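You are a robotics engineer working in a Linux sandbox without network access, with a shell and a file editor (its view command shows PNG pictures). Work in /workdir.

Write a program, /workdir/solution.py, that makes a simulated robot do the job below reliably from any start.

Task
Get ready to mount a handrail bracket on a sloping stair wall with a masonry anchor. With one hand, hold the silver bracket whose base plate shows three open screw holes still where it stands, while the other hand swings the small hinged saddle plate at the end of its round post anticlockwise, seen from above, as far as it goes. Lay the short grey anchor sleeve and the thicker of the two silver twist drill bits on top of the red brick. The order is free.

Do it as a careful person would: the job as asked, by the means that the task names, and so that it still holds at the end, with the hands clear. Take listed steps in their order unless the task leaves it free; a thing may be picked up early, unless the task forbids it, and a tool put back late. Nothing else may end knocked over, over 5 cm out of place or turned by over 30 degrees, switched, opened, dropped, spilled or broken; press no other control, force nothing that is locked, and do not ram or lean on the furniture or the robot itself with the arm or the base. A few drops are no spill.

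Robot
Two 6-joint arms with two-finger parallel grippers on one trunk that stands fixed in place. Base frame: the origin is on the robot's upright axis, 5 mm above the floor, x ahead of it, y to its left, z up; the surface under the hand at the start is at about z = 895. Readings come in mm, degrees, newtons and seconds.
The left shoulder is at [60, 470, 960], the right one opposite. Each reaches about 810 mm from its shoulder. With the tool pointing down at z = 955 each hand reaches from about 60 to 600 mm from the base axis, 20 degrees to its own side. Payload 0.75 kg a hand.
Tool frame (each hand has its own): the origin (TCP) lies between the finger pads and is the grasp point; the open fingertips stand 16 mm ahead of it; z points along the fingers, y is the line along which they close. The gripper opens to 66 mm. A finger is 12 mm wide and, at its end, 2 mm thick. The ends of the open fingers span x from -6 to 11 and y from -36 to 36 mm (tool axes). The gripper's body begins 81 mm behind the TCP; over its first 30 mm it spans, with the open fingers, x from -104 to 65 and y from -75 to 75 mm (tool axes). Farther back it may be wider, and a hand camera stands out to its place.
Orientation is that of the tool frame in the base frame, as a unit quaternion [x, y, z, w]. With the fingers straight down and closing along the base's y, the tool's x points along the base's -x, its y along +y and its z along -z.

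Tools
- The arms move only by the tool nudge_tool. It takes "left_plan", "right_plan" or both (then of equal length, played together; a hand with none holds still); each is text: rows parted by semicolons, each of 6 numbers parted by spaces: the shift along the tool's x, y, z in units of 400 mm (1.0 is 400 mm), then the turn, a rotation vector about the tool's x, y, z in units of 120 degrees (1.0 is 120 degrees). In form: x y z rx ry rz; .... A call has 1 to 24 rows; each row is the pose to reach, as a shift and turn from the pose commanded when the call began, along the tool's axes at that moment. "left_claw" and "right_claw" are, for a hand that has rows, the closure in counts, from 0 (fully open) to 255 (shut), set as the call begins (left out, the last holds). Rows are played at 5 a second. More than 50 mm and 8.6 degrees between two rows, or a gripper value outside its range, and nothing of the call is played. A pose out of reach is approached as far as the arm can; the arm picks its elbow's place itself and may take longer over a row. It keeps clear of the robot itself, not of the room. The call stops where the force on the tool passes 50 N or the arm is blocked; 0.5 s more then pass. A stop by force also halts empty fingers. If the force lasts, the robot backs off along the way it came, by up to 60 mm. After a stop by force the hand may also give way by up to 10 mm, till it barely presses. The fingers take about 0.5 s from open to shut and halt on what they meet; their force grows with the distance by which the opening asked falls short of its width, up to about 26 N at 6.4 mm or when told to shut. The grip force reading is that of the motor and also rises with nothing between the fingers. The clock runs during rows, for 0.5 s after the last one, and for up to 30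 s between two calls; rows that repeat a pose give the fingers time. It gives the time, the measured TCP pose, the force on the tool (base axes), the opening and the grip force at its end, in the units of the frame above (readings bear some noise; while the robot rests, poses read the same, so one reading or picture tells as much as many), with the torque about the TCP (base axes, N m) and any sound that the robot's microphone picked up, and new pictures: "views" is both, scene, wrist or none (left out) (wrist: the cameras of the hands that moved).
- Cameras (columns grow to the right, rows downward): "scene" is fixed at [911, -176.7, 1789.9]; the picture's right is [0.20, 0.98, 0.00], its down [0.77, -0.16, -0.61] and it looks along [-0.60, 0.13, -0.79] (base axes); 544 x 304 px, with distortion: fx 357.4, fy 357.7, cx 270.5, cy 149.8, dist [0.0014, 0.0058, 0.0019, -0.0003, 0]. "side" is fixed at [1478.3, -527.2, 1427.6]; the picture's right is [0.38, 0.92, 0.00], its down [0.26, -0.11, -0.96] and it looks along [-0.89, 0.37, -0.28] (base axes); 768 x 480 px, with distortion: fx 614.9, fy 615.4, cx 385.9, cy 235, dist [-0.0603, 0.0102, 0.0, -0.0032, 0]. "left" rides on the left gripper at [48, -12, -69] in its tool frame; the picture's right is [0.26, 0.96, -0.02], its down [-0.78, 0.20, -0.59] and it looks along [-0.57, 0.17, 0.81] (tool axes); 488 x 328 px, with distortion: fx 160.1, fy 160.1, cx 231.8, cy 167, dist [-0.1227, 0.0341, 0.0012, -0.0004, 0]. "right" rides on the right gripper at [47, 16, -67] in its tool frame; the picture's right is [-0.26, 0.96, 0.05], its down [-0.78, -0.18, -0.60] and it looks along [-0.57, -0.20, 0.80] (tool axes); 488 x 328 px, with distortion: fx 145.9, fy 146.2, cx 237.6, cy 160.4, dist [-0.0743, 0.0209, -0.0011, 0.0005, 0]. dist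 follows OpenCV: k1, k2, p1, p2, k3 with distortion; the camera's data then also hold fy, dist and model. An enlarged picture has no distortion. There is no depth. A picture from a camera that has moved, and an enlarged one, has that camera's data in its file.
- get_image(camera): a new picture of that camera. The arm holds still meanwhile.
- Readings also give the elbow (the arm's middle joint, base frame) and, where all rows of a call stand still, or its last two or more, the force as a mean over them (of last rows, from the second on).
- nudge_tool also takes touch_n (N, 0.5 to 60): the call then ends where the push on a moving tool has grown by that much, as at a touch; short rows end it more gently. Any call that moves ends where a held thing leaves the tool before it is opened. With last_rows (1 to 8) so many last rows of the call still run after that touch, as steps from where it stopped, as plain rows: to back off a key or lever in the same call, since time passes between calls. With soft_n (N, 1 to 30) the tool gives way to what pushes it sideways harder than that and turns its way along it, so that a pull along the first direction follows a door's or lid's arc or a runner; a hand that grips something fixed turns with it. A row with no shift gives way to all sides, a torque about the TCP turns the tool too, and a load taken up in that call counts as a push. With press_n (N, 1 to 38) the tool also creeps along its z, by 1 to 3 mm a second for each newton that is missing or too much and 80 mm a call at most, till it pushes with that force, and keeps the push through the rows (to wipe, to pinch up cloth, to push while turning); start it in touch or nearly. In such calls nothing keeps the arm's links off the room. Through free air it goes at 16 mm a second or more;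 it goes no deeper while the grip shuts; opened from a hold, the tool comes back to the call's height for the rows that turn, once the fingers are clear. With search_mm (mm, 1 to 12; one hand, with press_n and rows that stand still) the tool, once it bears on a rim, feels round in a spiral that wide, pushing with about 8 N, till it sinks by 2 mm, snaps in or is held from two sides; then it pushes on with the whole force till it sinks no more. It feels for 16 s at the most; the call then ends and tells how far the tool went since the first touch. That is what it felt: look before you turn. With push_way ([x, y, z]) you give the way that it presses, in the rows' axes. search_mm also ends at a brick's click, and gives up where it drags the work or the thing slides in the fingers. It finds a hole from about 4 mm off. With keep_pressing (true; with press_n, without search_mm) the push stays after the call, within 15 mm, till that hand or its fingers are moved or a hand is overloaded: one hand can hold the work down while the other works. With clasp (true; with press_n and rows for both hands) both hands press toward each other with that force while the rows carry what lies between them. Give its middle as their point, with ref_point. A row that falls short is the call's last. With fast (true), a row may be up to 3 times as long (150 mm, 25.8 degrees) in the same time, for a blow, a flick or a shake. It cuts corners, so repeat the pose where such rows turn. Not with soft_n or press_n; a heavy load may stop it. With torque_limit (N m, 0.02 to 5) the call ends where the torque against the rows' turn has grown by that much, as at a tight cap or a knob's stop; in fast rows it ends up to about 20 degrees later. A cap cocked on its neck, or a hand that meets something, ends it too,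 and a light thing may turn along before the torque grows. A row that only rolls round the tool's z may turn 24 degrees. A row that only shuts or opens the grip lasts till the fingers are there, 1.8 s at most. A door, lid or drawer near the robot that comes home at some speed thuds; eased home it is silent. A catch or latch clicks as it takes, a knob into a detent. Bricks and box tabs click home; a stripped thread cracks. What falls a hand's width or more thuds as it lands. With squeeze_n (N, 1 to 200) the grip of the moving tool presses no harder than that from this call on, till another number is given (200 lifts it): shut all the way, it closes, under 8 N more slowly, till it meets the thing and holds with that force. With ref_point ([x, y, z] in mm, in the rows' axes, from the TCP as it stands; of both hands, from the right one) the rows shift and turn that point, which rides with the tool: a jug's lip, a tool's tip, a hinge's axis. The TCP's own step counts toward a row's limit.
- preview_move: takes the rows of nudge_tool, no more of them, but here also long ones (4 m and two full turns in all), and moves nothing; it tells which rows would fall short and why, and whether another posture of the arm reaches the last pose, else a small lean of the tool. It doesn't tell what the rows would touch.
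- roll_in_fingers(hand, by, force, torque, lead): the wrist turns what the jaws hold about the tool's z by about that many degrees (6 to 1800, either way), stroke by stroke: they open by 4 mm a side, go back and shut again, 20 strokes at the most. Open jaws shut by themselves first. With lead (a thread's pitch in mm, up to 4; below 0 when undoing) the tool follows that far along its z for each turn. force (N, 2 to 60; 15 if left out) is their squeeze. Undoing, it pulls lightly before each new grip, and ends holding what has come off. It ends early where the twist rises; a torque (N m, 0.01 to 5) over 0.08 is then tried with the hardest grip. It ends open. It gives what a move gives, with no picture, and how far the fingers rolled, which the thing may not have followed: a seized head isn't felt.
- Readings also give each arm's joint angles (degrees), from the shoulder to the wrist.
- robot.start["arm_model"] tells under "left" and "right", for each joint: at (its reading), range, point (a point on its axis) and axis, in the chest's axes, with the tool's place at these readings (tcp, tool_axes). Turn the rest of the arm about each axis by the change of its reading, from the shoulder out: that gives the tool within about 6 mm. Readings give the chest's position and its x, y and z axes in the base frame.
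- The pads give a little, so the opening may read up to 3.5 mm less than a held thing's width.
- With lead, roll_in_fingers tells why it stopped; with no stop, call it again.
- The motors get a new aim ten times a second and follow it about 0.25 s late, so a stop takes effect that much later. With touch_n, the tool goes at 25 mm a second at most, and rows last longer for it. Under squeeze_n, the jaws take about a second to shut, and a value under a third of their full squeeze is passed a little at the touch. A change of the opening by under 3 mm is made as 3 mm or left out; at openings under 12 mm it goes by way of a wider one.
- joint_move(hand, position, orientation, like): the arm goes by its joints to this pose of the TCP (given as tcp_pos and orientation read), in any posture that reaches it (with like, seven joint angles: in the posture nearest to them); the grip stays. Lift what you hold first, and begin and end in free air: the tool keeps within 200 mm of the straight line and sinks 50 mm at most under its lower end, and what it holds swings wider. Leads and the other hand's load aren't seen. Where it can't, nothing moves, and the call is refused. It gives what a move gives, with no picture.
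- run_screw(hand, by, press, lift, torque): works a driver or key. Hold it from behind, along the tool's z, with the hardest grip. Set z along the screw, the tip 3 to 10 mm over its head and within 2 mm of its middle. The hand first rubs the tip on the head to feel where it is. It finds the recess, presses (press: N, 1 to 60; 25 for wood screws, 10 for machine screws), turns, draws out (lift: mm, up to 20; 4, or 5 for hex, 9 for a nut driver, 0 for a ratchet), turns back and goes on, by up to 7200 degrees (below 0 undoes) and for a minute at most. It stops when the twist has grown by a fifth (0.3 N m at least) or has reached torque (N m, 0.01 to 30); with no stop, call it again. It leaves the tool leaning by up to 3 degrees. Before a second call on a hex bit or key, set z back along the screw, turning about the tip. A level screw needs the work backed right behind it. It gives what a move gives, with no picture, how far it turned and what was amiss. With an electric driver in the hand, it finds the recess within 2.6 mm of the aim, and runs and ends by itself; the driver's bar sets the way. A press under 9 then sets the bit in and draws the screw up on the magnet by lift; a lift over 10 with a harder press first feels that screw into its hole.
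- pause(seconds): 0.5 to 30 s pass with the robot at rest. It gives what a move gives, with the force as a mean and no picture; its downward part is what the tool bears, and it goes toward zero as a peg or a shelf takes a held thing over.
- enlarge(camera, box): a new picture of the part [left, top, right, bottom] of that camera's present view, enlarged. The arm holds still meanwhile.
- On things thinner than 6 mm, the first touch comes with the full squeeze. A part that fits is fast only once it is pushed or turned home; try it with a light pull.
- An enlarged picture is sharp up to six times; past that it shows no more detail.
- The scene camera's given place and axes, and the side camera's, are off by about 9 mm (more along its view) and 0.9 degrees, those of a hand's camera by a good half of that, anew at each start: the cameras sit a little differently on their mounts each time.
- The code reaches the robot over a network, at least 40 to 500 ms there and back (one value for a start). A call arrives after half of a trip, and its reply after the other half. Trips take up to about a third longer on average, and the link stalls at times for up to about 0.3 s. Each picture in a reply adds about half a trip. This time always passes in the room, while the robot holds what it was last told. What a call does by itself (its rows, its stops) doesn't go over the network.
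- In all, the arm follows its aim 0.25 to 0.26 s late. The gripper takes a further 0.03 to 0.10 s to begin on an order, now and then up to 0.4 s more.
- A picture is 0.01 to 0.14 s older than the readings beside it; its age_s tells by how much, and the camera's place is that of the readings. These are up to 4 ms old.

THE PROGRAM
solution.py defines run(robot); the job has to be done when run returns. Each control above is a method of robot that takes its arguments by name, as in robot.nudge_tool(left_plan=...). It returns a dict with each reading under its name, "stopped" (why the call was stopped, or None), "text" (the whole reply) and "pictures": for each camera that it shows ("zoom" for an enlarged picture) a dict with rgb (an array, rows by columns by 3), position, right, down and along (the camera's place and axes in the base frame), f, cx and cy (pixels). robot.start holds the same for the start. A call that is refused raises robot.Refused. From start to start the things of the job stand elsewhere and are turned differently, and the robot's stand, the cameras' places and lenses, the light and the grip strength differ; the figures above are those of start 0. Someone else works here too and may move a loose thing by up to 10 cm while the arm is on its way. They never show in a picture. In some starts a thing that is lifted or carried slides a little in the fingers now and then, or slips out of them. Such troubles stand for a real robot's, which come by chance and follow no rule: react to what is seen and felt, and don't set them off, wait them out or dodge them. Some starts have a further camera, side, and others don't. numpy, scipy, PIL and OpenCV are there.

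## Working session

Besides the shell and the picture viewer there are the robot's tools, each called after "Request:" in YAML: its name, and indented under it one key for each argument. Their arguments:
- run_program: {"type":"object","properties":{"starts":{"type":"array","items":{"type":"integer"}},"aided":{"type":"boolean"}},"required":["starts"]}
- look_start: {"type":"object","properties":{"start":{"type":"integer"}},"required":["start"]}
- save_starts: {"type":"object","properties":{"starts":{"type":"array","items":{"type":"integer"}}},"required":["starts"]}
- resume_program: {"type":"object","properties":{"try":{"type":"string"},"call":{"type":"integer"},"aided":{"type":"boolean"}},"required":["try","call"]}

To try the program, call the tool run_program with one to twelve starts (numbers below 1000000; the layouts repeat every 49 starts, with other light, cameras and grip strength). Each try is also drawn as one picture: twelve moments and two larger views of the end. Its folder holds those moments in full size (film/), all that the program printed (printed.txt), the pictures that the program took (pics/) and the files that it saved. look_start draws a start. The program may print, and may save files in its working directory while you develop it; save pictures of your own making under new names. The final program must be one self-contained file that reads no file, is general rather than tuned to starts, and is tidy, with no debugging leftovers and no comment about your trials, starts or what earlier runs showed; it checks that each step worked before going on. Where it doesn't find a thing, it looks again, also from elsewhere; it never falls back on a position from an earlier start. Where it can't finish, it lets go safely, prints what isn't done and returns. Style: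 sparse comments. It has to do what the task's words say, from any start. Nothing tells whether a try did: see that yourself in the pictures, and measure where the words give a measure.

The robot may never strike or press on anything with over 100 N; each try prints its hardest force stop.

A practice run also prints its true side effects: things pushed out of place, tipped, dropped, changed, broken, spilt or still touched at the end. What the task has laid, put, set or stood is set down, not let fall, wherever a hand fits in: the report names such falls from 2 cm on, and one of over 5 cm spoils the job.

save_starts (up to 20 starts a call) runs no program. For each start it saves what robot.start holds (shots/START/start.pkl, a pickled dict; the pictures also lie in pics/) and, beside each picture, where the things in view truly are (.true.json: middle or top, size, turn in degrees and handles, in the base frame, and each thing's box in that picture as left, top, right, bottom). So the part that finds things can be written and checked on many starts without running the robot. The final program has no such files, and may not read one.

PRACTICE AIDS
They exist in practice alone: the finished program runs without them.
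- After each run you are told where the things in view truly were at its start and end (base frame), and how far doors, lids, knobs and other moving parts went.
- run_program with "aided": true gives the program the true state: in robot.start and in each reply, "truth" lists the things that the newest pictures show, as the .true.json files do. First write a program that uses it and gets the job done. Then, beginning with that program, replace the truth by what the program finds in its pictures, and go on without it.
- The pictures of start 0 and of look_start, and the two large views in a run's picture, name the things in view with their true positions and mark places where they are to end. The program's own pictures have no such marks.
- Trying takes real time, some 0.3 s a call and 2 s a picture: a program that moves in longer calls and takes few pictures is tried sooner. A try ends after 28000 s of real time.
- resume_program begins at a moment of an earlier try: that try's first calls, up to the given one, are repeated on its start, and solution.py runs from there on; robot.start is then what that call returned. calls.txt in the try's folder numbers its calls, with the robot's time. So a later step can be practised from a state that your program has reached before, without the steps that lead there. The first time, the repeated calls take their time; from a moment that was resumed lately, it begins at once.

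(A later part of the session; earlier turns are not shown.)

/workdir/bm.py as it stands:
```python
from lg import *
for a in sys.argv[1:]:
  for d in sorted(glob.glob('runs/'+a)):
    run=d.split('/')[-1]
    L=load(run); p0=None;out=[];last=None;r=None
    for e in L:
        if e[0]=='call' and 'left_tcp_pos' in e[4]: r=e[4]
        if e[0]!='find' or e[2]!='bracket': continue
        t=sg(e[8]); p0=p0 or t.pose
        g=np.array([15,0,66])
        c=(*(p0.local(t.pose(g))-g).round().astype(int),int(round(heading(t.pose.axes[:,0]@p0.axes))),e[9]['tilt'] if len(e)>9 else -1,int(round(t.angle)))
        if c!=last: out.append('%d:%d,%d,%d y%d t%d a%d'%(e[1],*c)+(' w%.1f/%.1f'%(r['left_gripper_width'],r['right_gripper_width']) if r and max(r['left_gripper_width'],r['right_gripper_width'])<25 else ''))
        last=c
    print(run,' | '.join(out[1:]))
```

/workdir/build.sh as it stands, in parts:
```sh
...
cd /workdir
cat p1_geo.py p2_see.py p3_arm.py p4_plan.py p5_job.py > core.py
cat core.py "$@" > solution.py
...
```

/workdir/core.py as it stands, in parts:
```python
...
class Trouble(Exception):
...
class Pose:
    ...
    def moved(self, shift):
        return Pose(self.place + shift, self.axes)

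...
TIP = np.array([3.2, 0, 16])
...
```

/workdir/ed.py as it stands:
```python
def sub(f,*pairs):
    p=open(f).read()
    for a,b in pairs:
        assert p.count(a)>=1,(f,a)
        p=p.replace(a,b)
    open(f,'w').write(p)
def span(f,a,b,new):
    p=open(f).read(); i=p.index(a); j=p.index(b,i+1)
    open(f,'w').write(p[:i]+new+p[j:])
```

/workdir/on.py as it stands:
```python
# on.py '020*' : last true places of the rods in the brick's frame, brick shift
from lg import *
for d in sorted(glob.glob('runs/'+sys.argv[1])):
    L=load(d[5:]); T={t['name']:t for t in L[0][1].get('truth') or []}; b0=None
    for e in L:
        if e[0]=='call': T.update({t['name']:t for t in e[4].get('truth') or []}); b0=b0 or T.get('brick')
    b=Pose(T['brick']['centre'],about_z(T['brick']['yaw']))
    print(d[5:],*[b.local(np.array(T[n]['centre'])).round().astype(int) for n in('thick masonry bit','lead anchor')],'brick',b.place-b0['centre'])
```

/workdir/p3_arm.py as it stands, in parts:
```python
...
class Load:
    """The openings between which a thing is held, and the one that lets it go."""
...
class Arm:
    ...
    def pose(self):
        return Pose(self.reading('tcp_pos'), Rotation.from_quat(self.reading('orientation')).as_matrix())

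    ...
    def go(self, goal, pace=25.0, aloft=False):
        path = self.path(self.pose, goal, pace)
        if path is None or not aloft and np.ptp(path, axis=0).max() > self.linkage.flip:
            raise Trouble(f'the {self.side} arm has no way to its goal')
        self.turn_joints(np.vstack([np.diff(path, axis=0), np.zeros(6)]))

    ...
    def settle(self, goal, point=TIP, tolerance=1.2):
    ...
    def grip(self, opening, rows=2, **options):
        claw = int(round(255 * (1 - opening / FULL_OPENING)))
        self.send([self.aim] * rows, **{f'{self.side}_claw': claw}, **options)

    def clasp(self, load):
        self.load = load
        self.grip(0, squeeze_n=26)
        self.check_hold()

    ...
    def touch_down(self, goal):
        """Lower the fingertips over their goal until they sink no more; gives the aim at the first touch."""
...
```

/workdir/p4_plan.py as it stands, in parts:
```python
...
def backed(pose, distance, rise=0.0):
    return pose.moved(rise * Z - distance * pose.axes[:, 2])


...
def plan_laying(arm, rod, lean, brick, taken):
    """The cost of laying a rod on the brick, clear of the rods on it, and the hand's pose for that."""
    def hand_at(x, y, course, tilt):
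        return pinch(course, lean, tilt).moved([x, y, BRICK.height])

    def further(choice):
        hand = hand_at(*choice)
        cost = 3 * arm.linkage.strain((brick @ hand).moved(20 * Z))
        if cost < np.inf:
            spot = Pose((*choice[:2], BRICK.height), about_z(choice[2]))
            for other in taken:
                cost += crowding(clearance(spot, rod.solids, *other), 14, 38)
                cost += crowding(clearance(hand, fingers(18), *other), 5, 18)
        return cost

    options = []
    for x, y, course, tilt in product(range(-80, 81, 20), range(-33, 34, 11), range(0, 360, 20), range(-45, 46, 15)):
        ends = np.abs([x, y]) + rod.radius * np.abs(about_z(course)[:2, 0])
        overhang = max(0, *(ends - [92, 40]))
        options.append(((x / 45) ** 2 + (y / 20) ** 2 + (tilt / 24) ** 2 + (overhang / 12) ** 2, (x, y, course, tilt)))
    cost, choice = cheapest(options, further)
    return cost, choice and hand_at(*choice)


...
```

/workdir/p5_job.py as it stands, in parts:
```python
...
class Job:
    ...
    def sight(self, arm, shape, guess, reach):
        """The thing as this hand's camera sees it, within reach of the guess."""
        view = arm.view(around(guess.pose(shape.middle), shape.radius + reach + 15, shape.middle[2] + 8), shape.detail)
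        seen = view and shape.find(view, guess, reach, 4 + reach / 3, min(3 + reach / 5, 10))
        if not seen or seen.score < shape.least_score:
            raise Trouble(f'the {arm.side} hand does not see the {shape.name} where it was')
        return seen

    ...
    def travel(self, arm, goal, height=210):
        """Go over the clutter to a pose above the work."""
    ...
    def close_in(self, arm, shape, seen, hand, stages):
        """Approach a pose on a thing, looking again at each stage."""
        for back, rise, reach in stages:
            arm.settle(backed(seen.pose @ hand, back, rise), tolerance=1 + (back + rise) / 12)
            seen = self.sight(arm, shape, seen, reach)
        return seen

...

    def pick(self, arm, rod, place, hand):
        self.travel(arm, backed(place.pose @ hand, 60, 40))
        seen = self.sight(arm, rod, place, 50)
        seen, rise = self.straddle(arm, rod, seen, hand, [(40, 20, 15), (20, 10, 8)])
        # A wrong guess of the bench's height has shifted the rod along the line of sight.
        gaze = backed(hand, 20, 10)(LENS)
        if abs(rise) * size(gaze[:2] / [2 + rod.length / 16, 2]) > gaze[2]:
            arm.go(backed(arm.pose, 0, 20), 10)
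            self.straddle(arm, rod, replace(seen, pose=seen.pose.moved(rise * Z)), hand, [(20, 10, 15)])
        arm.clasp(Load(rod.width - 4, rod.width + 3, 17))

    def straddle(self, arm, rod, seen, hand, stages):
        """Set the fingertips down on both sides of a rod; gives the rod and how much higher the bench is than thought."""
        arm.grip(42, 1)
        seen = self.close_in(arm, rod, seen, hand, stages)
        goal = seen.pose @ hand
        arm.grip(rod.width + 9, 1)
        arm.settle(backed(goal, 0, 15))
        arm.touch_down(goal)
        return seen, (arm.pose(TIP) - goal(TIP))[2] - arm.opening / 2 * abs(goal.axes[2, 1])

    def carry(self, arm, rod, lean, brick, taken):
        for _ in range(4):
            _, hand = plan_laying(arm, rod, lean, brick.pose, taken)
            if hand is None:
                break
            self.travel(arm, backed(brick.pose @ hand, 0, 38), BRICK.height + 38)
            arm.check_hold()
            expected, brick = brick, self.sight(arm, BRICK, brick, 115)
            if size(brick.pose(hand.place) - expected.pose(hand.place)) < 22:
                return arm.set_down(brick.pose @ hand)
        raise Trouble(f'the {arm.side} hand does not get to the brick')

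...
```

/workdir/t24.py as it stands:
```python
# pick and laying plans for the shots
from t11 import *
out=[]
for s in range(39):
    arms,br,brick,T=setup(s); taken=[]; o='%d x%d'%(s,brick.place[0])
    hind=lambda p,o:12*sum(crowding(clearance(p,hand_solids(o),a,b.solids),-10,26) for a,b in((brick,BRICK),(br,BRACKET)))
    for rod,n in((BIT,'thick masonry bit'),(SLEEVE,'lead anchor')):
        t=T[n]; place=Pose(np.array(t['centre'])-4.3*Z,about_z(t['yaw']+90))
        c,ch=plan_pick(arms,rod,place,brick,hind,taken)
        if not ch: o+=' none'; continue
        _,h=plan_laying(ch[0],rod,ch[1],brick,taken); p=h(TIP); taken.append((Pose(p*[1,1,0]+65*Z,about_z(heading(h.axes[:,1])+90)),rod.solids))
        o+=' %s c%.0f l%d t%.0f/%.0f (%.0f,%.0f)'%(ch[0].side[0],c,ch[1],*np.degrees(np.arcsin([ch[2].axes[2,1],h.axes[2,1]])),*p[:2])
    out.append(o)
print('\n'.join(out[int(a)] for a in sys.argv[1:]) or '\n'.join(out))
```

```bash
cd /workdir && python3 - <<'E'
from ed import *
span('p5_job.py',"    def pick(self","    def carry(",'''    def pick(self, arm, rod, place, hand):
        """A wrong guess of the bench's height shifts the rod along the line of sight, so feel for it and look again."""
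        self.travel(arm, backed(place.pose @ hand, 60, 40))
        seen = self.sight(arm, rod, place, 50)
        arm.grip(42, 1)
        seen = self.close_in(arm, rod, seen, hand, [(40, 20, 15), (20, 10, 8)])
        for again in range(3):
            rise = self.straddle(arm, rod, seen.pose @ hand)
            if again and abs(rise) < 3.5:
                break
            seen = replace(seen, pose=seen.pose.moved(rise * Z))
            arm.go(arm.pose.moved(20 * Z), 10)
            arm.grip(42, 1)
            seen = self.close_in(arm, rod, seen, hand, [(0, 15, 12)])
        else:
            raise Trouble('the fingertips do not come down on the bench')
        arm.clasp(Load(rod.width - 4, rod.width + 3, 17))

    @staticmethod
    def straddle(arm, rod, goal):
        """Set the fingertips down on both sides of a rod; gives how much higher the bench is than thought."""
        arm.grip(rod.width + 12, 1)
        arm.settle(goal.moved(15 * Z))
        arm.touch_down(goal)
        return (arm.pose(TIP) - goal(TIP))[2] - arm.opening / 2 * abs(goal.axes[2, 1])

''')
sub('p4_plan.py',("range(-80, 81, 20), range(-33, 34, 11)","range(-75, 76, 15), range(-27, 28, 9)"),("(x / 45) ** 2","(x / 36) ** 2"),("*other), 14, 38)","*other), 12, 33)"))
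E
./build.sh dev.py; time python3 t24.py 1 6 7 9 18 26 36
```

```text
1 x612 l c3 l0 t-10/-30 (15,9) l c6 l-8 t0/-30 (45,27)
6 x628 r c4 l-32 t0/-30 (-15,9) r c11 l24 t-20/45 (30,27)
7 x669 l c4 l16 t10/-30 (15,9) l c9 l-32 t0/-30 (-75,18)
9 x703 l c8 l-16 t-20/45 (-15,-9) l c12 l-32 t0/-45 (60,-27)
18 x636 l c9 l0 t-30/-45 (15,9) l c8 l-24 t-10/-30 (60,18)
26 x604 l c2 l-8 t-10/15 (-15,-9) l c6 l-24 t0/15 (0,27)
36 x657 l c2 l-8 t0/30 (0,0) l c5 l0 t0/30 (0,27)
real	1m59.654s
user	1m59.634s
sys	0m0.080s
```

Request:
run_program:
  starts: [16,9,27,32]
  aided: true

```text
start 16: the program ran to its end; ended at 287 s after 237 calls; force stops 0; side effects: none; picture: runs/020_start16/film.png
truly, at the start (base frame, mm): bare handrail bracket middle [402.0, -89.0, 933.0], turned 116.0 degrees; bracket saddle middle [342.0, -118.0, 962.0], turned to -0.0 degrees (shut -40.0, open 40.0); lead anchor middle [485.0, 55.0, 901.0], turned -113.0 degrees; brick middle [630.0, 114.0, 929.0], turned 112.0 degrees; thick masonry bit middle [515.0, 30.0, 900.0], turned -29.0 degrees; pointed pan-head screw middle [478.0, 100.0, 901.0], turned 28.0 degrees; machine screw middle [563.0, -149.0, 900.0], turned 67.0 degrees; machine screw middle [569.0, -125.0, 900.0], turned 86.0 degrees; concrete screw middle [567.0, -252.0, 901.0], turned -68.0 degrees; concrete screw middle [569.0, -261.0, 901.0], turned -64.0 degrees; concrete screw middle [568.0, -270.0, 901.0], turned -60.0 degrees
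truly, at the end (base frame, mm): bare handrail bracket middle [402.0, -85.0, 933.0], turned 121.0 degrees; bracket saddle middle [348.0, -121.0, 962.0], turned to 39.4 degrees (shut -40.0, open 40.0); lead anchor middle [585.0, 149.0, 966.0], turned 93.0 degrees; brick middle [622.0, 119.0, 929.0], turned 114.0 degrees; thick masonry bit middle [639.0, 165.0, 965.0], turned -27.0 degrees; drill speed slider middle [514.0, -584.0, 1139.0], slid to 0.0 (shut 0.0, open 12.0); blow-out pump middle [365.0, 500.0, 917.0], turned -175.0 degrees; hammer drill middle [519.0, -589.0, 1037.0], turned 43.0 degrees; drill direction switch middle [530.0, -600.0, 1077.0], slid to -0.0 (shut -5.0, open 5.0); drill trigger middle [542.0, -614.0, 1059.0], slid to -0.0 (shut 0.0, open 8.0); drill mode collar middle [558.0, -631.0, 1106.0], turned to 45.0 degrees (shut 0.0, open 90.0); pointed pan-head screw middle [478.0, 100.0, 901.0], turned 28.0 degrees
truly, parts that move: bracket saddle turns from -40 (shut) to 40 (open) degrees: -0 at the start, -0 to 39.4 on the way, 39.4 at the end; drill speed slider slides from 0 (shut) to 12 (open) mm: 0 at the start, 0 to 0 on the way, 0 at the end; drill direction switch slides from -5 (shut) to 5 (open) mm: -0 at the start, -0 to -0 on the way, -0 at the end; drill trigger slides from 0 (shut) to 8 (open) mm: -0 at the start, -0 to -0 on the way, -0 at the end; drill mode collar turns from 0 (shut) to 90 (open) degrees: 45 at the start, 45 to 45 on the way, 45 at the end
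thick drill bit: a move fell short: stopped in row 5 (left hand): the held thing left the tool; the commanded pose is now the measured one

start 9: the program ran to its end; ended at 530 s after 499 calls; force stops 1, the hardest at 50 N; side effects: none; picture: runs/020_start9/film.png
truly, at the start (base frame, mm): bare handrail bracket middle [458.0, 111.0, 941.0], turned 120.0 degrees; bracket saddle middle [401.0, 77.0, 970.0], turned to -0.0 degrees (shut -40.0, open 40.0); lead anchor middle [570.0, 209.0, 909.0], turned -122.0 degrees; brick middle [703.0, 161.0, 937.0], turned -94.0 degrees; thick masonry bit middle [596.0, 180.0, 908.0], turned -38.0 degrees; drill speed slider middle [482.0, -434.0, 1147.0], slid to 0.0 (shut 0.0, open 12.0); hammer drill middle [489.0, -432.0, 1045.0], turned 106.0 degrees; drill direction switch middle [504.0, -428.0, 1084.0], slid to -0.0 (shut -5.0, open 5.0); drill trigger middle [522.0, -423.0, 1066.0], slid to -0.0 (shut 0.0, open 8.0); drill mode collar middle [545.0, -417.0, 1114.0], turned to 45.0 degrees (shut 0.0, open 90.0); drill chuck middle [576.0, -408.0, 1114.0], turned to 0.0 degrees (shut 0.0, open 150.0); battery pack middle [511.0, -426.0, 929.0], turned 106.0 degrees; safety goggles middle [437.0, -629.0, 938.0], turned 100.0 degrees; pack release button middle [567.0, -410.0, 924.0], turned to -0.0 degrees (shut 0.0, open 12.0); pointed pan-head screw middle [570.0, 255.0, 908.0], turned 19.0 degrees
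truly, at the end (base frame, mm): bare handrail bracket middle [457.0, 114.0, 941.0], turned 125.0 degrees; bracket saddle middle [406.0, 73.0, 970.0], turned to 38.9 degrees (shut -40.0, open 40.0); lead anchor middle [668.0, 150.0, 974.0], turned 174.0 degrees; brick middle [673.0, 145.0, 937.0], turned -95.0 degrees; thick masonry bit middle [693.0, 165.0, 973.0], turned -7.0 degrees; drill speed slider middle [482.0, -434.0, 1147.0], slid to 0.0 (shut 0.0, open 12.0); hammer drill middle [489.0, -432.0, 1045.0], turned 106.0 degrees; drill direction switch middle [504.0, -428.0, 1084.0], slid to -0.0 (shut -5.0, open 5.0); drill trigger middle [522.0, -423.0, 1066.0], slid to -0.0 (shut 0.0, open 8.0); drill mode collar middle [545.0, -417.0, 1114.0], turned to 45.0 degrees (shut 0.0, open 90.0); drill chuck middle [576.0, -408.0, 1114.0], turned to 0.0 degrees (shut 0.0, open 150.0); battery pack middle [511.0, -426.0, 929.0], turned 106.0 degrees; pack release button middle [567.0, -410.0, 924.0], turned to -0.0 degrees (shut 0.0, open 12.0)
truly, parts that move: bracket saddle turns from -40 (shut) to 40 (open) degrees: -0 at the start, -0 to 38.9 on the way, 38.9 at the end; drill speed slider slides from 0 (shut) to 12 (open) mm: 0 at the start, 0 to 0 on the way, 0 at the end; drill direction switch slides from -5 (shut) to 5 (open) mm: -0 at the start, -0 to -0 on the way, -0 at the end; drill trigger slides from 0 (shut) to 8 (open) mm: -0 at the start, -0 to -0 on the way, -0 at the end; drill mode collar turns from 0 (shut) to 90 (open) degrees: 45 at the start, 45 to 45 on the way, 45 at the end; drill chuck turns from 0 (shut) to 150 (open) degrees: 0 at the start, 0 to 0 on the way, 0 at the end; pack release button turns from 0 (shut) to 12 (open) degrees: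 -0 at the start, -0 to -0 on the way, -0 at the end
anchor sleeve: a move fell short: stopped in row 1 (left hand): the force on the tool passed its limit at 50 N (the readings are from after the stop); the commanded pose is now the measured one
anchor sleeve: row 1 steps farther than a row can; nothing moved
anchor sleeve: the left hand does not get to the brick

start 27: the program ran to its end; ended at 614 s after 470 calls; force stops 0; side effects: anchor screw was pushed out of place; picture: runs/020_start27/film.png
truly, at the start (base frame, mm): bare handrail bracket middle [387.0, -21.0, 927.0], turned 146.0 degrees; bracket saddle middle [350.0, -76.0, 956.0], turned to -0.0 degrees (shut -40.0, open 40.0); lead anchor middle [473.0, 68.0, 895.0], turned -113.0 degrees; brick middle [624.0, 61.0, 923.0], turned 103.0 degrees; thick masonry bit middle [503.0, 44.0, 894.0], turned -28.0 degrees; pointed pan-head screw middle [465.0, 114.0, 895.0], turned 29.0 degrees; machine screw middle [554.0, -134.0, 894.0], turned 68.0 degrees; concrete screw middle [560.0, -237.0, 895.0], turned -67.0 degrees; machine screw middle [560.0, -110.0, 894.0], turned 87.0 degrees; concrete screw middle [562.0, -246.0, 895.0], turned -63.0 degrees; concrete screw middle [561.0, -255.0, 895.0], turned -59.0 degrees; thin masonry bit middle [571.0, -357.0, 893.0], turned -59.0 degrees; bracket cover plate middle [670.0, -222.0, 894.0], turned 10.0 degrees; hammer drill middle [512.0, -566.0, 1031.0], turned 56.0 degrees
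truly, at the end (base frame, mm): bare handrail bracket middle [385.0, -19.0, 927.0], turned 149.0 degrees; bracket saddle middle [354.0, -77.0, 956.0], turned to 40.0 degrees (shut -40.0, open 40.0); lead anchor middle [647.0, 93.0, 960.0], turned -176.0 degrees; brick middle [624.0, 61.0, 923.0], turned 103.0 degrees; thick masonry bit middle [528.0, 29.0, 894.0], turned -31.0 degrees; blow-out pump middle [346.0, 511.0, 911.0], turned -174.0 degrees; hammer drill middle [512.0, -566.0, 1031.0], turned 56.0 degrees; pointed pan-head screw middle [493.0, 175.0, 895.0], turned -84.0 degrees; hole brush middle [454.0, 544.0, 899.0], turned -173.0 degrees
truly, parts that move: bracket saddle turns from -40 (shut) to 40 (open) degrees: -0 at the start, -0 to 40 on the way, 40 at the end
thick drill bit: the left hand has no proper hold, at 0 mm
thick drill bit: the left hand has no proper hold, at 0 mm
thick drill bit: the left hand does not see the thick drill bit where it was
thick drill bit: the left hand has no proper hold, at 0 mm
thick drill bit: the left hand has no proper hold, at 0 mm
thick drill bit: the left hand has no proper hold, at 0 mm
anchor sleeve: the left hand does not see the anchor sleeve where it was
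Not done: the thick drill bit is not on the brick

start 32: the program ran to its end; ended at 609 s after 585 calls; force stops 2, the hardest at 50 N; side effects: none; picture: runs/020_start32/film.png
truly, at the start (base frame, mm): bare handrail bracket middle [362.0, -103.0, 941.0], turned 132.0 degrees; bracket saddle middle [312.0, -148.0, 970.0], turned to 0.0 degrees (shut -40.0, open 40.0); lead anchor middle [461.0, -68.0, 909.0], turned -122.0 degrees; brick middle [603.0, -124.0, 937.0], turned 79.0 degrees; thick masonry bit middle [487.0, -97.0, 908.0], turned -38.0 degrees; blow-out pump middle [407.0, 389.0, 925.0], turned 177.0 degrees; pump plunger middle [419.0, 607.0, 925.0], slid to -0.0 (shut 0.0, open 90.0); hole brush middle [519.0, 404.0, 913.0], turned 178.0 degrees; machine screw middle [508.0, -281.0, 908.0], turned 59.0 degrees; machine screw middle [518.0, -258.0, 908.0], turned 77.0 degrees; left wall bracket saddle middle [469.0, 744.0, 1256.0], turned to 0.0 degrees (shut -40.0, open 40.0); pointed pan-head screw middle [461.0, -22.0, 909.0], turned 20.0 degrees; concrete screw middle [498.0, -383.0, 909.0], turned -76.0 degrees; mounted handrail bracket middle [471.0, 773.0, 1190.0], turned -5.0 degrees; concrete screw middle [498.0, -392.0, 909.0], turned -72.0 degrees; concrete screw middle [496.0, -402.0, 909.0], turned -68.0 degrees
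truly, at the end (base frame, mm): bare handrail bracket middle [358.0, -100.0, 941.0], turned 135.0 degrees; bracket saddle middle [315.0, -148.0, 970.0], turned to 40.0 degrees (shut -40.0, open 40.0); lead anchor middle [585.0, -163.0, 974.0], turned 124.0 degrees; brick middle [615.0, -122.0, 937.0], turned 79.0 degrees; thick masonry bit middle [599.0, -122.0, 973.0], turned 29.0 degrees; blow-out pump middle [407.0, 389.0, 925.0], turned 177.0 degrees; drill speed slider middle [395.0, -692.0, 1148.0], slid to 0.0 (shut 0.0, open 12.0); concrete screw middle [498.0, -383.0, 909.0], turned -76.0 degrees; concrete screw middle [498.0, -392.0, 909.0], turned -72.0 degrees; concrete screw middle [496.0, -402.0, 909.0], turned -68.0 degrees; machine screw middle [508.0, -281.0, 908.0], turned 59.0 degrees; machine screw middle [518.0, -258.0, 908.0], turned 77.0 degrees; hammer drill middle [402.0, -695.0, 1045.0], turned 70.0 degrees; hole brush middle [519.0, 404.0, 913.0], turned 178.0 degrees; drill direction switch middle [416.0, -700.0, 1085.0], slid to -0.0 (shut -5.0, open 5.0); thin masonry bit middle [490.0, -504.0, 907.0], turned -68.0 degrees
truly, parts that move: bracket saddle turns from -40 (shut) to 40 (open) degrees: 0 at the start, -0.3 to 40 on the way, 40 at the end; pump plunger slides from 0 (shut) to 90 (open) mm: -0 at the start, -0 to -0 on the way, -0 at the end; left wall bracket saddle turns from -40 (shut) to 40 (open) degrees: 0 at the start, 0 to 0 on the way, 0 at the end; drill speed slider slides from 0 (shut) to 12 (open) mm: 0 at the start, 0 to 0 on the way, 0 at the end; drill direction switch slides from -5 (shut) to 5 (open) mm: -0 at the start, -0 to -0 on the way, -0 at the end
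thick drill bit: the right hand does not get to the brick
thick drill bit: a move fell short: stopped in row 6 (right hand): the force on the tool passed its limit at 50 N (the readings are from after the stop); the commanded pose is now the measured one
thick drill bit: a move fell short: stopped in row 1 (right hand): the force on the tool passed its limit at 50 N (the readings are from after the stop); the commanded pose is now the measured one
thick drill bit: the right hand does not get to the brick
```

```bash
cd /workdir && python3 on.py '020*'; python3 bm.py '020*'
```

```text
020_start16 [ 35 -34  36] [42 22 37] brick [-8.  5.  0.]
020_start27 [-10 101 -29] [ 26 -30  37] brick [0. 0. 0.]
020_start32 [-3 16 36] [-46  22  37] brick [12.  2.  0.]
020_start9 [-22  18  36] [-5 -5 37] brick [-30. -16.   0.]
020_start16 49:-1,-2,0 y5 t0 a39 | 58:-2,-3,0 y5 t0 a39
020_start27 24:0,-1,0 y-1 t0 a0 | 47:0,-2,1 y3 t0 a40 | 56:0,-2,0 y3 t0 a40
020_start32 28:0,-1,0 y-1 t0 a0 | 51:0,-2,1 y3 t1 a40 | 60:0,-4,0 y3 t0 a40
020_start9 24:1,-1,0 y0 t0 a0 | 51:-1,-3,0 y6 t1 a39 | 60:-1,-1,0 y5 t0 a39
```

```bash
cd /workdir && wc -l p*_*.py dev.py && cat p5_job.py
```

```text
  166 p1_geo.py
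  548 p2_see.py
  319 p3_arm.py
  141 p4_plan.py
  304 p5_job.py
   93 dev.py
 1571 total
# The job

class Job:
    bench = [(x, y) for y in (0, 240, -240, 480, -480) for x in (400, 560)]
    attempts = 6

    def __init__(self, robot):
        self.cell = Cell(robot)
        self.troubles = (Trouble, robot.Refused)
        self.table = 895.0
        self.known = {}
        self.swung = False
        self.left_at, self.laid = {}, {}
        self.goes, self.failures = Counter(), []

    # Looking

    def obstacles(self, but):
        return [(seen.pose, shape.solids) for shape, seen in self.known.items() if shape.bulky and shape is not but]

    def scan(self, camera, shape, centre, reach, height):
        """The thing within reach of a place, however it is turned, or None."""
        blockers = [(pose, solids, 3) for pose, solids in self.obstacles(shape) if camera is self.cell and shape.bulky]
        view = camera.view(around(centre + shape.middle, reach + shape.radius, shape.middle[2]), shape.detail, blockers)
        seen = view and shape.find(view, Sighting(Pose(centre)), reach, 180, height)
        return replace(seen, pose=seen.pose.level()) if seen and shape.confirms(view, seen) else None

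    def spots(self, near):
        return sorted((np.array([x, y, self.table]) for x, y in self.bench), key=lambda spot: size((spot - near)[:2]))

    def hover(self, arm, centre):
        """Aim a hand's camera at a part of the bench from high above it, if the arm reaches."""
        self.park(self.cell.other(arm))
        for lean in range(0, -50, -6):
            axes = attitude(heading(arm.linkage.shoulder - centre), lean)
            gaze = axes @ about_y(-16) @ Z
            pose = Pose.putting(LENS, centre + gaze * (self.table + 350 - centre[2]) / gaze[2], axes)
            if arm.linkage.strain(pose) < 1:
                self.travel(arm, pose)
                return True
        return False

    def calibrate(self):
        """Fingertips do not show against dark things, so move on until they do."""
        for arm in [arm for arm in self.cell.arms if not arm.calibrate()]:
            for spot in self.spots(arm.linkage.shoulder / 2):
                with suppress(*self.troubles):
                    if self.hover(arm, spot) and arm.calibrate():
                        break

    def look_out(self, shape, centre):
        arm = min(self.cell.arms, key=lambda one: size(one.linkage.shoulder - centre))
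        return self.scan(arm, shape, centre, 160, 8) if self.hover(arm, centre) else None

    def survey(self, shape, overview=True):
        """Find a thing on the bench with the scene camera, else from one lookout after another."""
        if shape.bulky:
            spots = self.spots(400 * X)
            areas = [(np.array([500, y, self.table]), 270, 1) for y in (50, -450, 550)]
        else:
            likely = [self.known[BRICK].pose.place - 140 * X] + ([self.left_at[shape]] if shape in self.left_at else [])
            likely = [np.r_[place[:2], self.table] for place in likely]
            spots = likely + self.spots(likely[-1])
            areas = [(place, 130, 8) for place in likely]
        overviews = (self.scan(self.cell, shape, *area) for area in areas if overview)
        for seen in chain(overviews, (self.look_out(shape, spot) for spot in spots)):
            if seen and not seen.on_red:
                self.known[shape] = seen
                return seen
        raise Hopeless(f'the {shape.name} is nowhere in sight')

    def sight(self, arm, shape, guess, reach):
        """The thing as this hand's camera sees it, within reach of the guess."""
        view = arm.view(around(guess.pose(shape.middle), shape.radius + reach + 15, shape.middle[2] + 8), shape.detail)
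        seen = view and shape.find(view, guess, reach, 4 + reach / 3, min(3 + reach / 5, 10))
        if not seen or seen.score < shape.least_score:
            raise Trouble(f'the {arm.side} hand does not see the {shape.name} where it was')
        return seen

    def align_scene(self, bracket):
        """Make the scene camera and the table's height agree with what a hand has seen from close by."""
        seen = self.scan(self.cell, BRACKET, bracket.place, 70, 1)
        if seen:
            self.cell.scene_error = self.cell.scene_error + bracket.place - seen.pose.place
        self.table = bracket.place[2]
        self.known[BRACKET] = Sighting(bracket, seen.angle if seen else BRACKET.stop)

    # Moving

    def hindrance(self, shape):
        """The cost of a hand's pose at this thing: for being near others, and for having failed before."""
        def cost(pose, opening):
            gaps = [clearance(pose, hand_solids(opening), *obstacle) for obstacle in self.obstacles(shape)]
            repeats = sum(size(turn_of(pose.axes @ axes.T)) < 14 for thing, axes in self.failures if thing is shape)
            return 0.7 * repeats + 12 * sum(crowding(gap, -10, 26) for gap in gaps)
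        return cost

    def travel(self, arm, goal, height=210):
        """Go over the clutter to a pose above the work."""
        for level in (height, 170, 130, 0):
            aloft = [pose.moved(max(self.table + min(level, height) - pose(TIP)[2], 0) * Z) for pose in (arm.pose, goal)]
            way = [arm.linkage.eased(pose) for pose in aloft + [goal]]
            if all(arm.path(a, b, 25) is not None for a, b in zip([arm.pose] + way, way)):
                for pose in way:
                    if not arm.near(pose, TIP, 10):
                        arm.go(pose, aloft=True)
                return
        raise Trouble(f'the {arm.side} arm finds no way to its goal')

    def park(self, arm):
        way = np.array([190, -0.3 * arm.linkage.shoulder[1], 0])
        place = (arm.linkage.shoulder + way) * [1, 1, 0] + (self.table + 300) * Z
        goal = Pose.putting(TIP, place, attitude(heading(-way), 0))
        if size(arm.pose(TIP) - place) > 40:
            try:
                self.travel(arm, goal)
            except self.troubles:
                arm.swing_to(goal)

    def withdraw(self, arm):
        """Let go, back off from the work and park."""
        with suppress(*self.troubles):
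            arm.release()
            if arm.pose(TIP)[2] < self.table + 100:
                arm.go(backed(arm.pose, 32, 10), 10)
        with suppress(*self.troubles):
            self.park(arm)
            if arm.opening < FULL_OPENING - 1:
                arm.grip(FULL_OPENING)

    def clear_away(self):
        for arm in self.cell.arms:
            self.withdraw(arm)

    def close_in(self, arm, shape, seen, hand, stages):
        """Approach a pose on a thing, looking again at each stage."""
        for back, rise, reach in stages:
            arm.settle(backed(seen.pose @ hand, back, rise), tolerance=1 + (back + rise) / 12)
            seen = self.sight(arm, shape, seen, reach)
        return seen

    # The saddle

    def swing_saddle(self, overview):
        self.survey(BRICK)
        bracket = self.survey(BRACKET, overview)
        holder, hold, turner, twist = plan_swing(self.cell.arms, bracket, self.hindrance(BRACKET))
        self.park(turner)
        self.travel(holder, backed(bracket.pose @ hold, 50, 45))
        seen = self.sight(holder, BRACKET, bracket, 65)
        seen = self.close_in(holder, BRACKET, seen, hold, [(34, 16, 15), (12, 2, 8), (0, 0, 6)])
        holder.settle(seen.pose @ hold, POST_GRIP, 0.8)
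        holder.clasp(Load(7, 19, FULL_OPENING))
        holder.bear_down()
        home, seen = holder.pose, replace(seen, pose=seen.pose.level())
        try:
            self.turn_saddle(holder, turner, twist, seen)
        finally:
            self.withdraw(turner)
            holder.settle(home, POST_GRIP, 2.5)
        self.withdraw(holder)
        self.align_scene(seen.pose)
        if self.known[BRACKET].angle < BRACKET.stop - 12:
            raise Trouble('the saddle has not stayed at its stop')
        self.swung = True

    def turn_saddle(self, holder, turner, twist, seen):
        """Turn past the stop by the give of pads and wrists, and again by more if a stiff hinge lags."""
        held = Bracket(seen.pose.inverse() @ holder.pose)
        self.travel(turner, backed(seen.pose @ twist.at(seen.angle), 45, 25))
        seen = self.sight(turner, held, seen, 35)
        turner.grip(RIM_OPENING + 16, 1)
        seen = self.close_in(turner, held, seen, twist.at(seen.angle), [(24, 12, 15)])
        overturns = [OVERTURN + more for more in (0, 6, 10, 14)]
        while seen.angle < BRACKET.stop - 2.5:
            if not overturns:
                raise Trouble('the saddle is short of its stop')
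            holder.check_hold()
            turner.grip(RIM_OPENING, 1)
            hand, swing = twist.at(seen.angle), BRACKET.stop + overturns.pop(0) - max(seen.angle, twist.first)
            seen = self.close_in(turner, held, seen, hand, [(13, 6, 10), (5, 2, 6)])
            turner.settle(seen.pose @ hand, TIP, 0.8)
            with suppress(Trouble):
                self.stroke(holder, turner, seen.pose @ BRACKET.saddle(0), swing)
            turner.release()
            turner.go(backed(turner.pose, 16, 9), 10)
            turner.grip(RIM_OPENING + 16, 1)
            seen = self.sight(turner, held, replace(seen, angle=BRACKET.stop), 15)

    @staticmethod
    def stroke(holder, turner, hinge, swing):
        """Pinch the rim and turn it about the hinge, giving way where the holder is pushed aside."""
        home = holder.pose(POST_GRIP)
        turner.clasp(Load(0.6, 10, RIM_OPENING))
        hand = hinge.inverse() @ turner.pose
        poses = [hinge @ Pose(axes=about_z(angle)) @ hand for angle in np.linspace(0, swing, int(swing / 10) + 2)]
        for before, after in zip(poses, poses[1:]):
            turner.go(after.moved(0.75 * (turner.pose(TIP) - before(TIP)) + 0.7 * (home - holder.pose(POST_GRIP))))

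    # The rods

    def check_laid(self, rod):
        top = self.survey(BRICK).pose(BRICK.height * Z)
        seen = self.scan(self.cell, rod, top, 100, 8)
        if not (seen and seen.on_red) and size(self.left_at[rod] - top) < BRICK.radius:
            seen = self.look_out(rod, top)
        if seen and seen.on_red:
            self.laid[rod] = seen.pose

    def lay(self, rod, overview):
        brick = self.survey(BRICK)
        place = self.survey(rod, overview)
        taken = [(brick.pose.inverse() @ pose, other.solids) for other, pose in self.laid.items()]
        arm, lean, hand = plan_pick(self.cell.arms, rod, place.pose, brick.pose, self.hindrance(rod), taken)
        self.park(self.cell.other(arm))
        self.pick(arm, rod, place, hand)
        source = arm.pose
        try:
            arm.go(source.moved(35 * Z), 8)
            self.carry(arm, rod, lean, brick, taken)
        finally:
            if arm.holds:
                self.travel(arm, source.moved(40 * Z), BRICK.height + 35)
                arm.set_down(source)
            self.left_at[rod] = arm.pose(TIP)

    def pick(self, arm, rod, place, hand):
        """A wrong guess of the bench's height shifts the rod along the line of sight, so feel for it and look again."""
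        self.travel(arm, backed(place.pose @ hand, 60, 40))
        seen = self.sight(arm, rod, place, 50)
        arm.grip(42, 1)
        seen = self.close_in(arm, rod, seen, hand, [(40, 20, 15), (20, 10, 8)])
        for again in range(3):
            rise = self.straddle(arm, rod, seen.pose @ hand)
            if again and abs(rise) < 3.5:
                break
            seen = replace(seen, pose=seen.pose.moved(rise * Z))
            arm.go(arm.pose.moved(20 * Z), 10)
            arm.grip(42, 1)
            seen = self.close_in(arm, rod, seen, hand, [(0, 15, 12)])
        else:
            raise Trouble('the fingertips do not come down on the bench')
        arm.clasp(Load(rod.width - 4, rod.width + 3, 17))

    @staticmethod
    def straddle(arm, rod, goal):
        """Set the fingertips down on both sides of a rod; gives how much higher the bench is than thought."""
        arm.grip(rod.width + 12, 1)
        arm.settle(goal.moved(15 * Z))
        arm.touch_down(goal)
        return (arm.pose(TIP) - goal(TIP))[2] - arm.opening / 2 * abs(goal.axes[2, 1])

    def carry(self, arm, rod, lean, brick, taken):
        for _ in range(4):
            _, hand = plan_laying(arm, rod, lean, brick.pose, taken)
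            if hand is None:
                break
            self.travel(arm, backed(brick.pose @ hand, 0, 38), BRICK.height + 38)
            arm.check_hold()
            expected, brick = brick, self.sight(arm, BRICK, brick, 115)
            if size(brick.pose(hand.place) - expected.pose(hand.place)) < 22:
                return arm.set_down(brick.pose @ hand)
        raise Trouble(f'the {arm.side} hand does not get to the brick')

    # The whole

    def attempt(self, shape):
        self.goes[shape] += 1
        overview = self.goes[shape] % 3 > 0
        try:
            if shape is BRACKET:
                self.swing_saddle(overview)
            else:
                self.lay(shape, overview)
        except self.troubles as trouble:
            print(f'{shape.name}: {trouble}')
            self.failures += [(shape, arm.pose.axes) for arm in self.cell.arms]
            self.goes[shape] += 2 * isinstance(trouble, Hopeless)
        self.clear_away()

    def undone(self):
        self.laid = {}
        for rod in self.left_at:
            with suppress(*self.troubles):
                self.check_laid(rod)
            self.clear_away()
        return [BRACKET] * (not self.swung) + [rod for rod in (BIT, SLEEVE) if rod not in self.laid]

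    def work(self):
        """Do what can be done; gives the things that are left."""
        self.calibrate()
        self.clear_away()
        while True:
            undone = self.undone()
            hopeful = [shape for shape in undone if self.goes[shape] < self.attempts]
            if not hopeful:
                return undone
            self.attempt(hopeful[0])


def run(robot):
    for shape in Job(robot).work():
        print('Not done:', 'the saddle is not at its stop' if shape is BRACKET else f'the {shape.name} is not on the brick')
```

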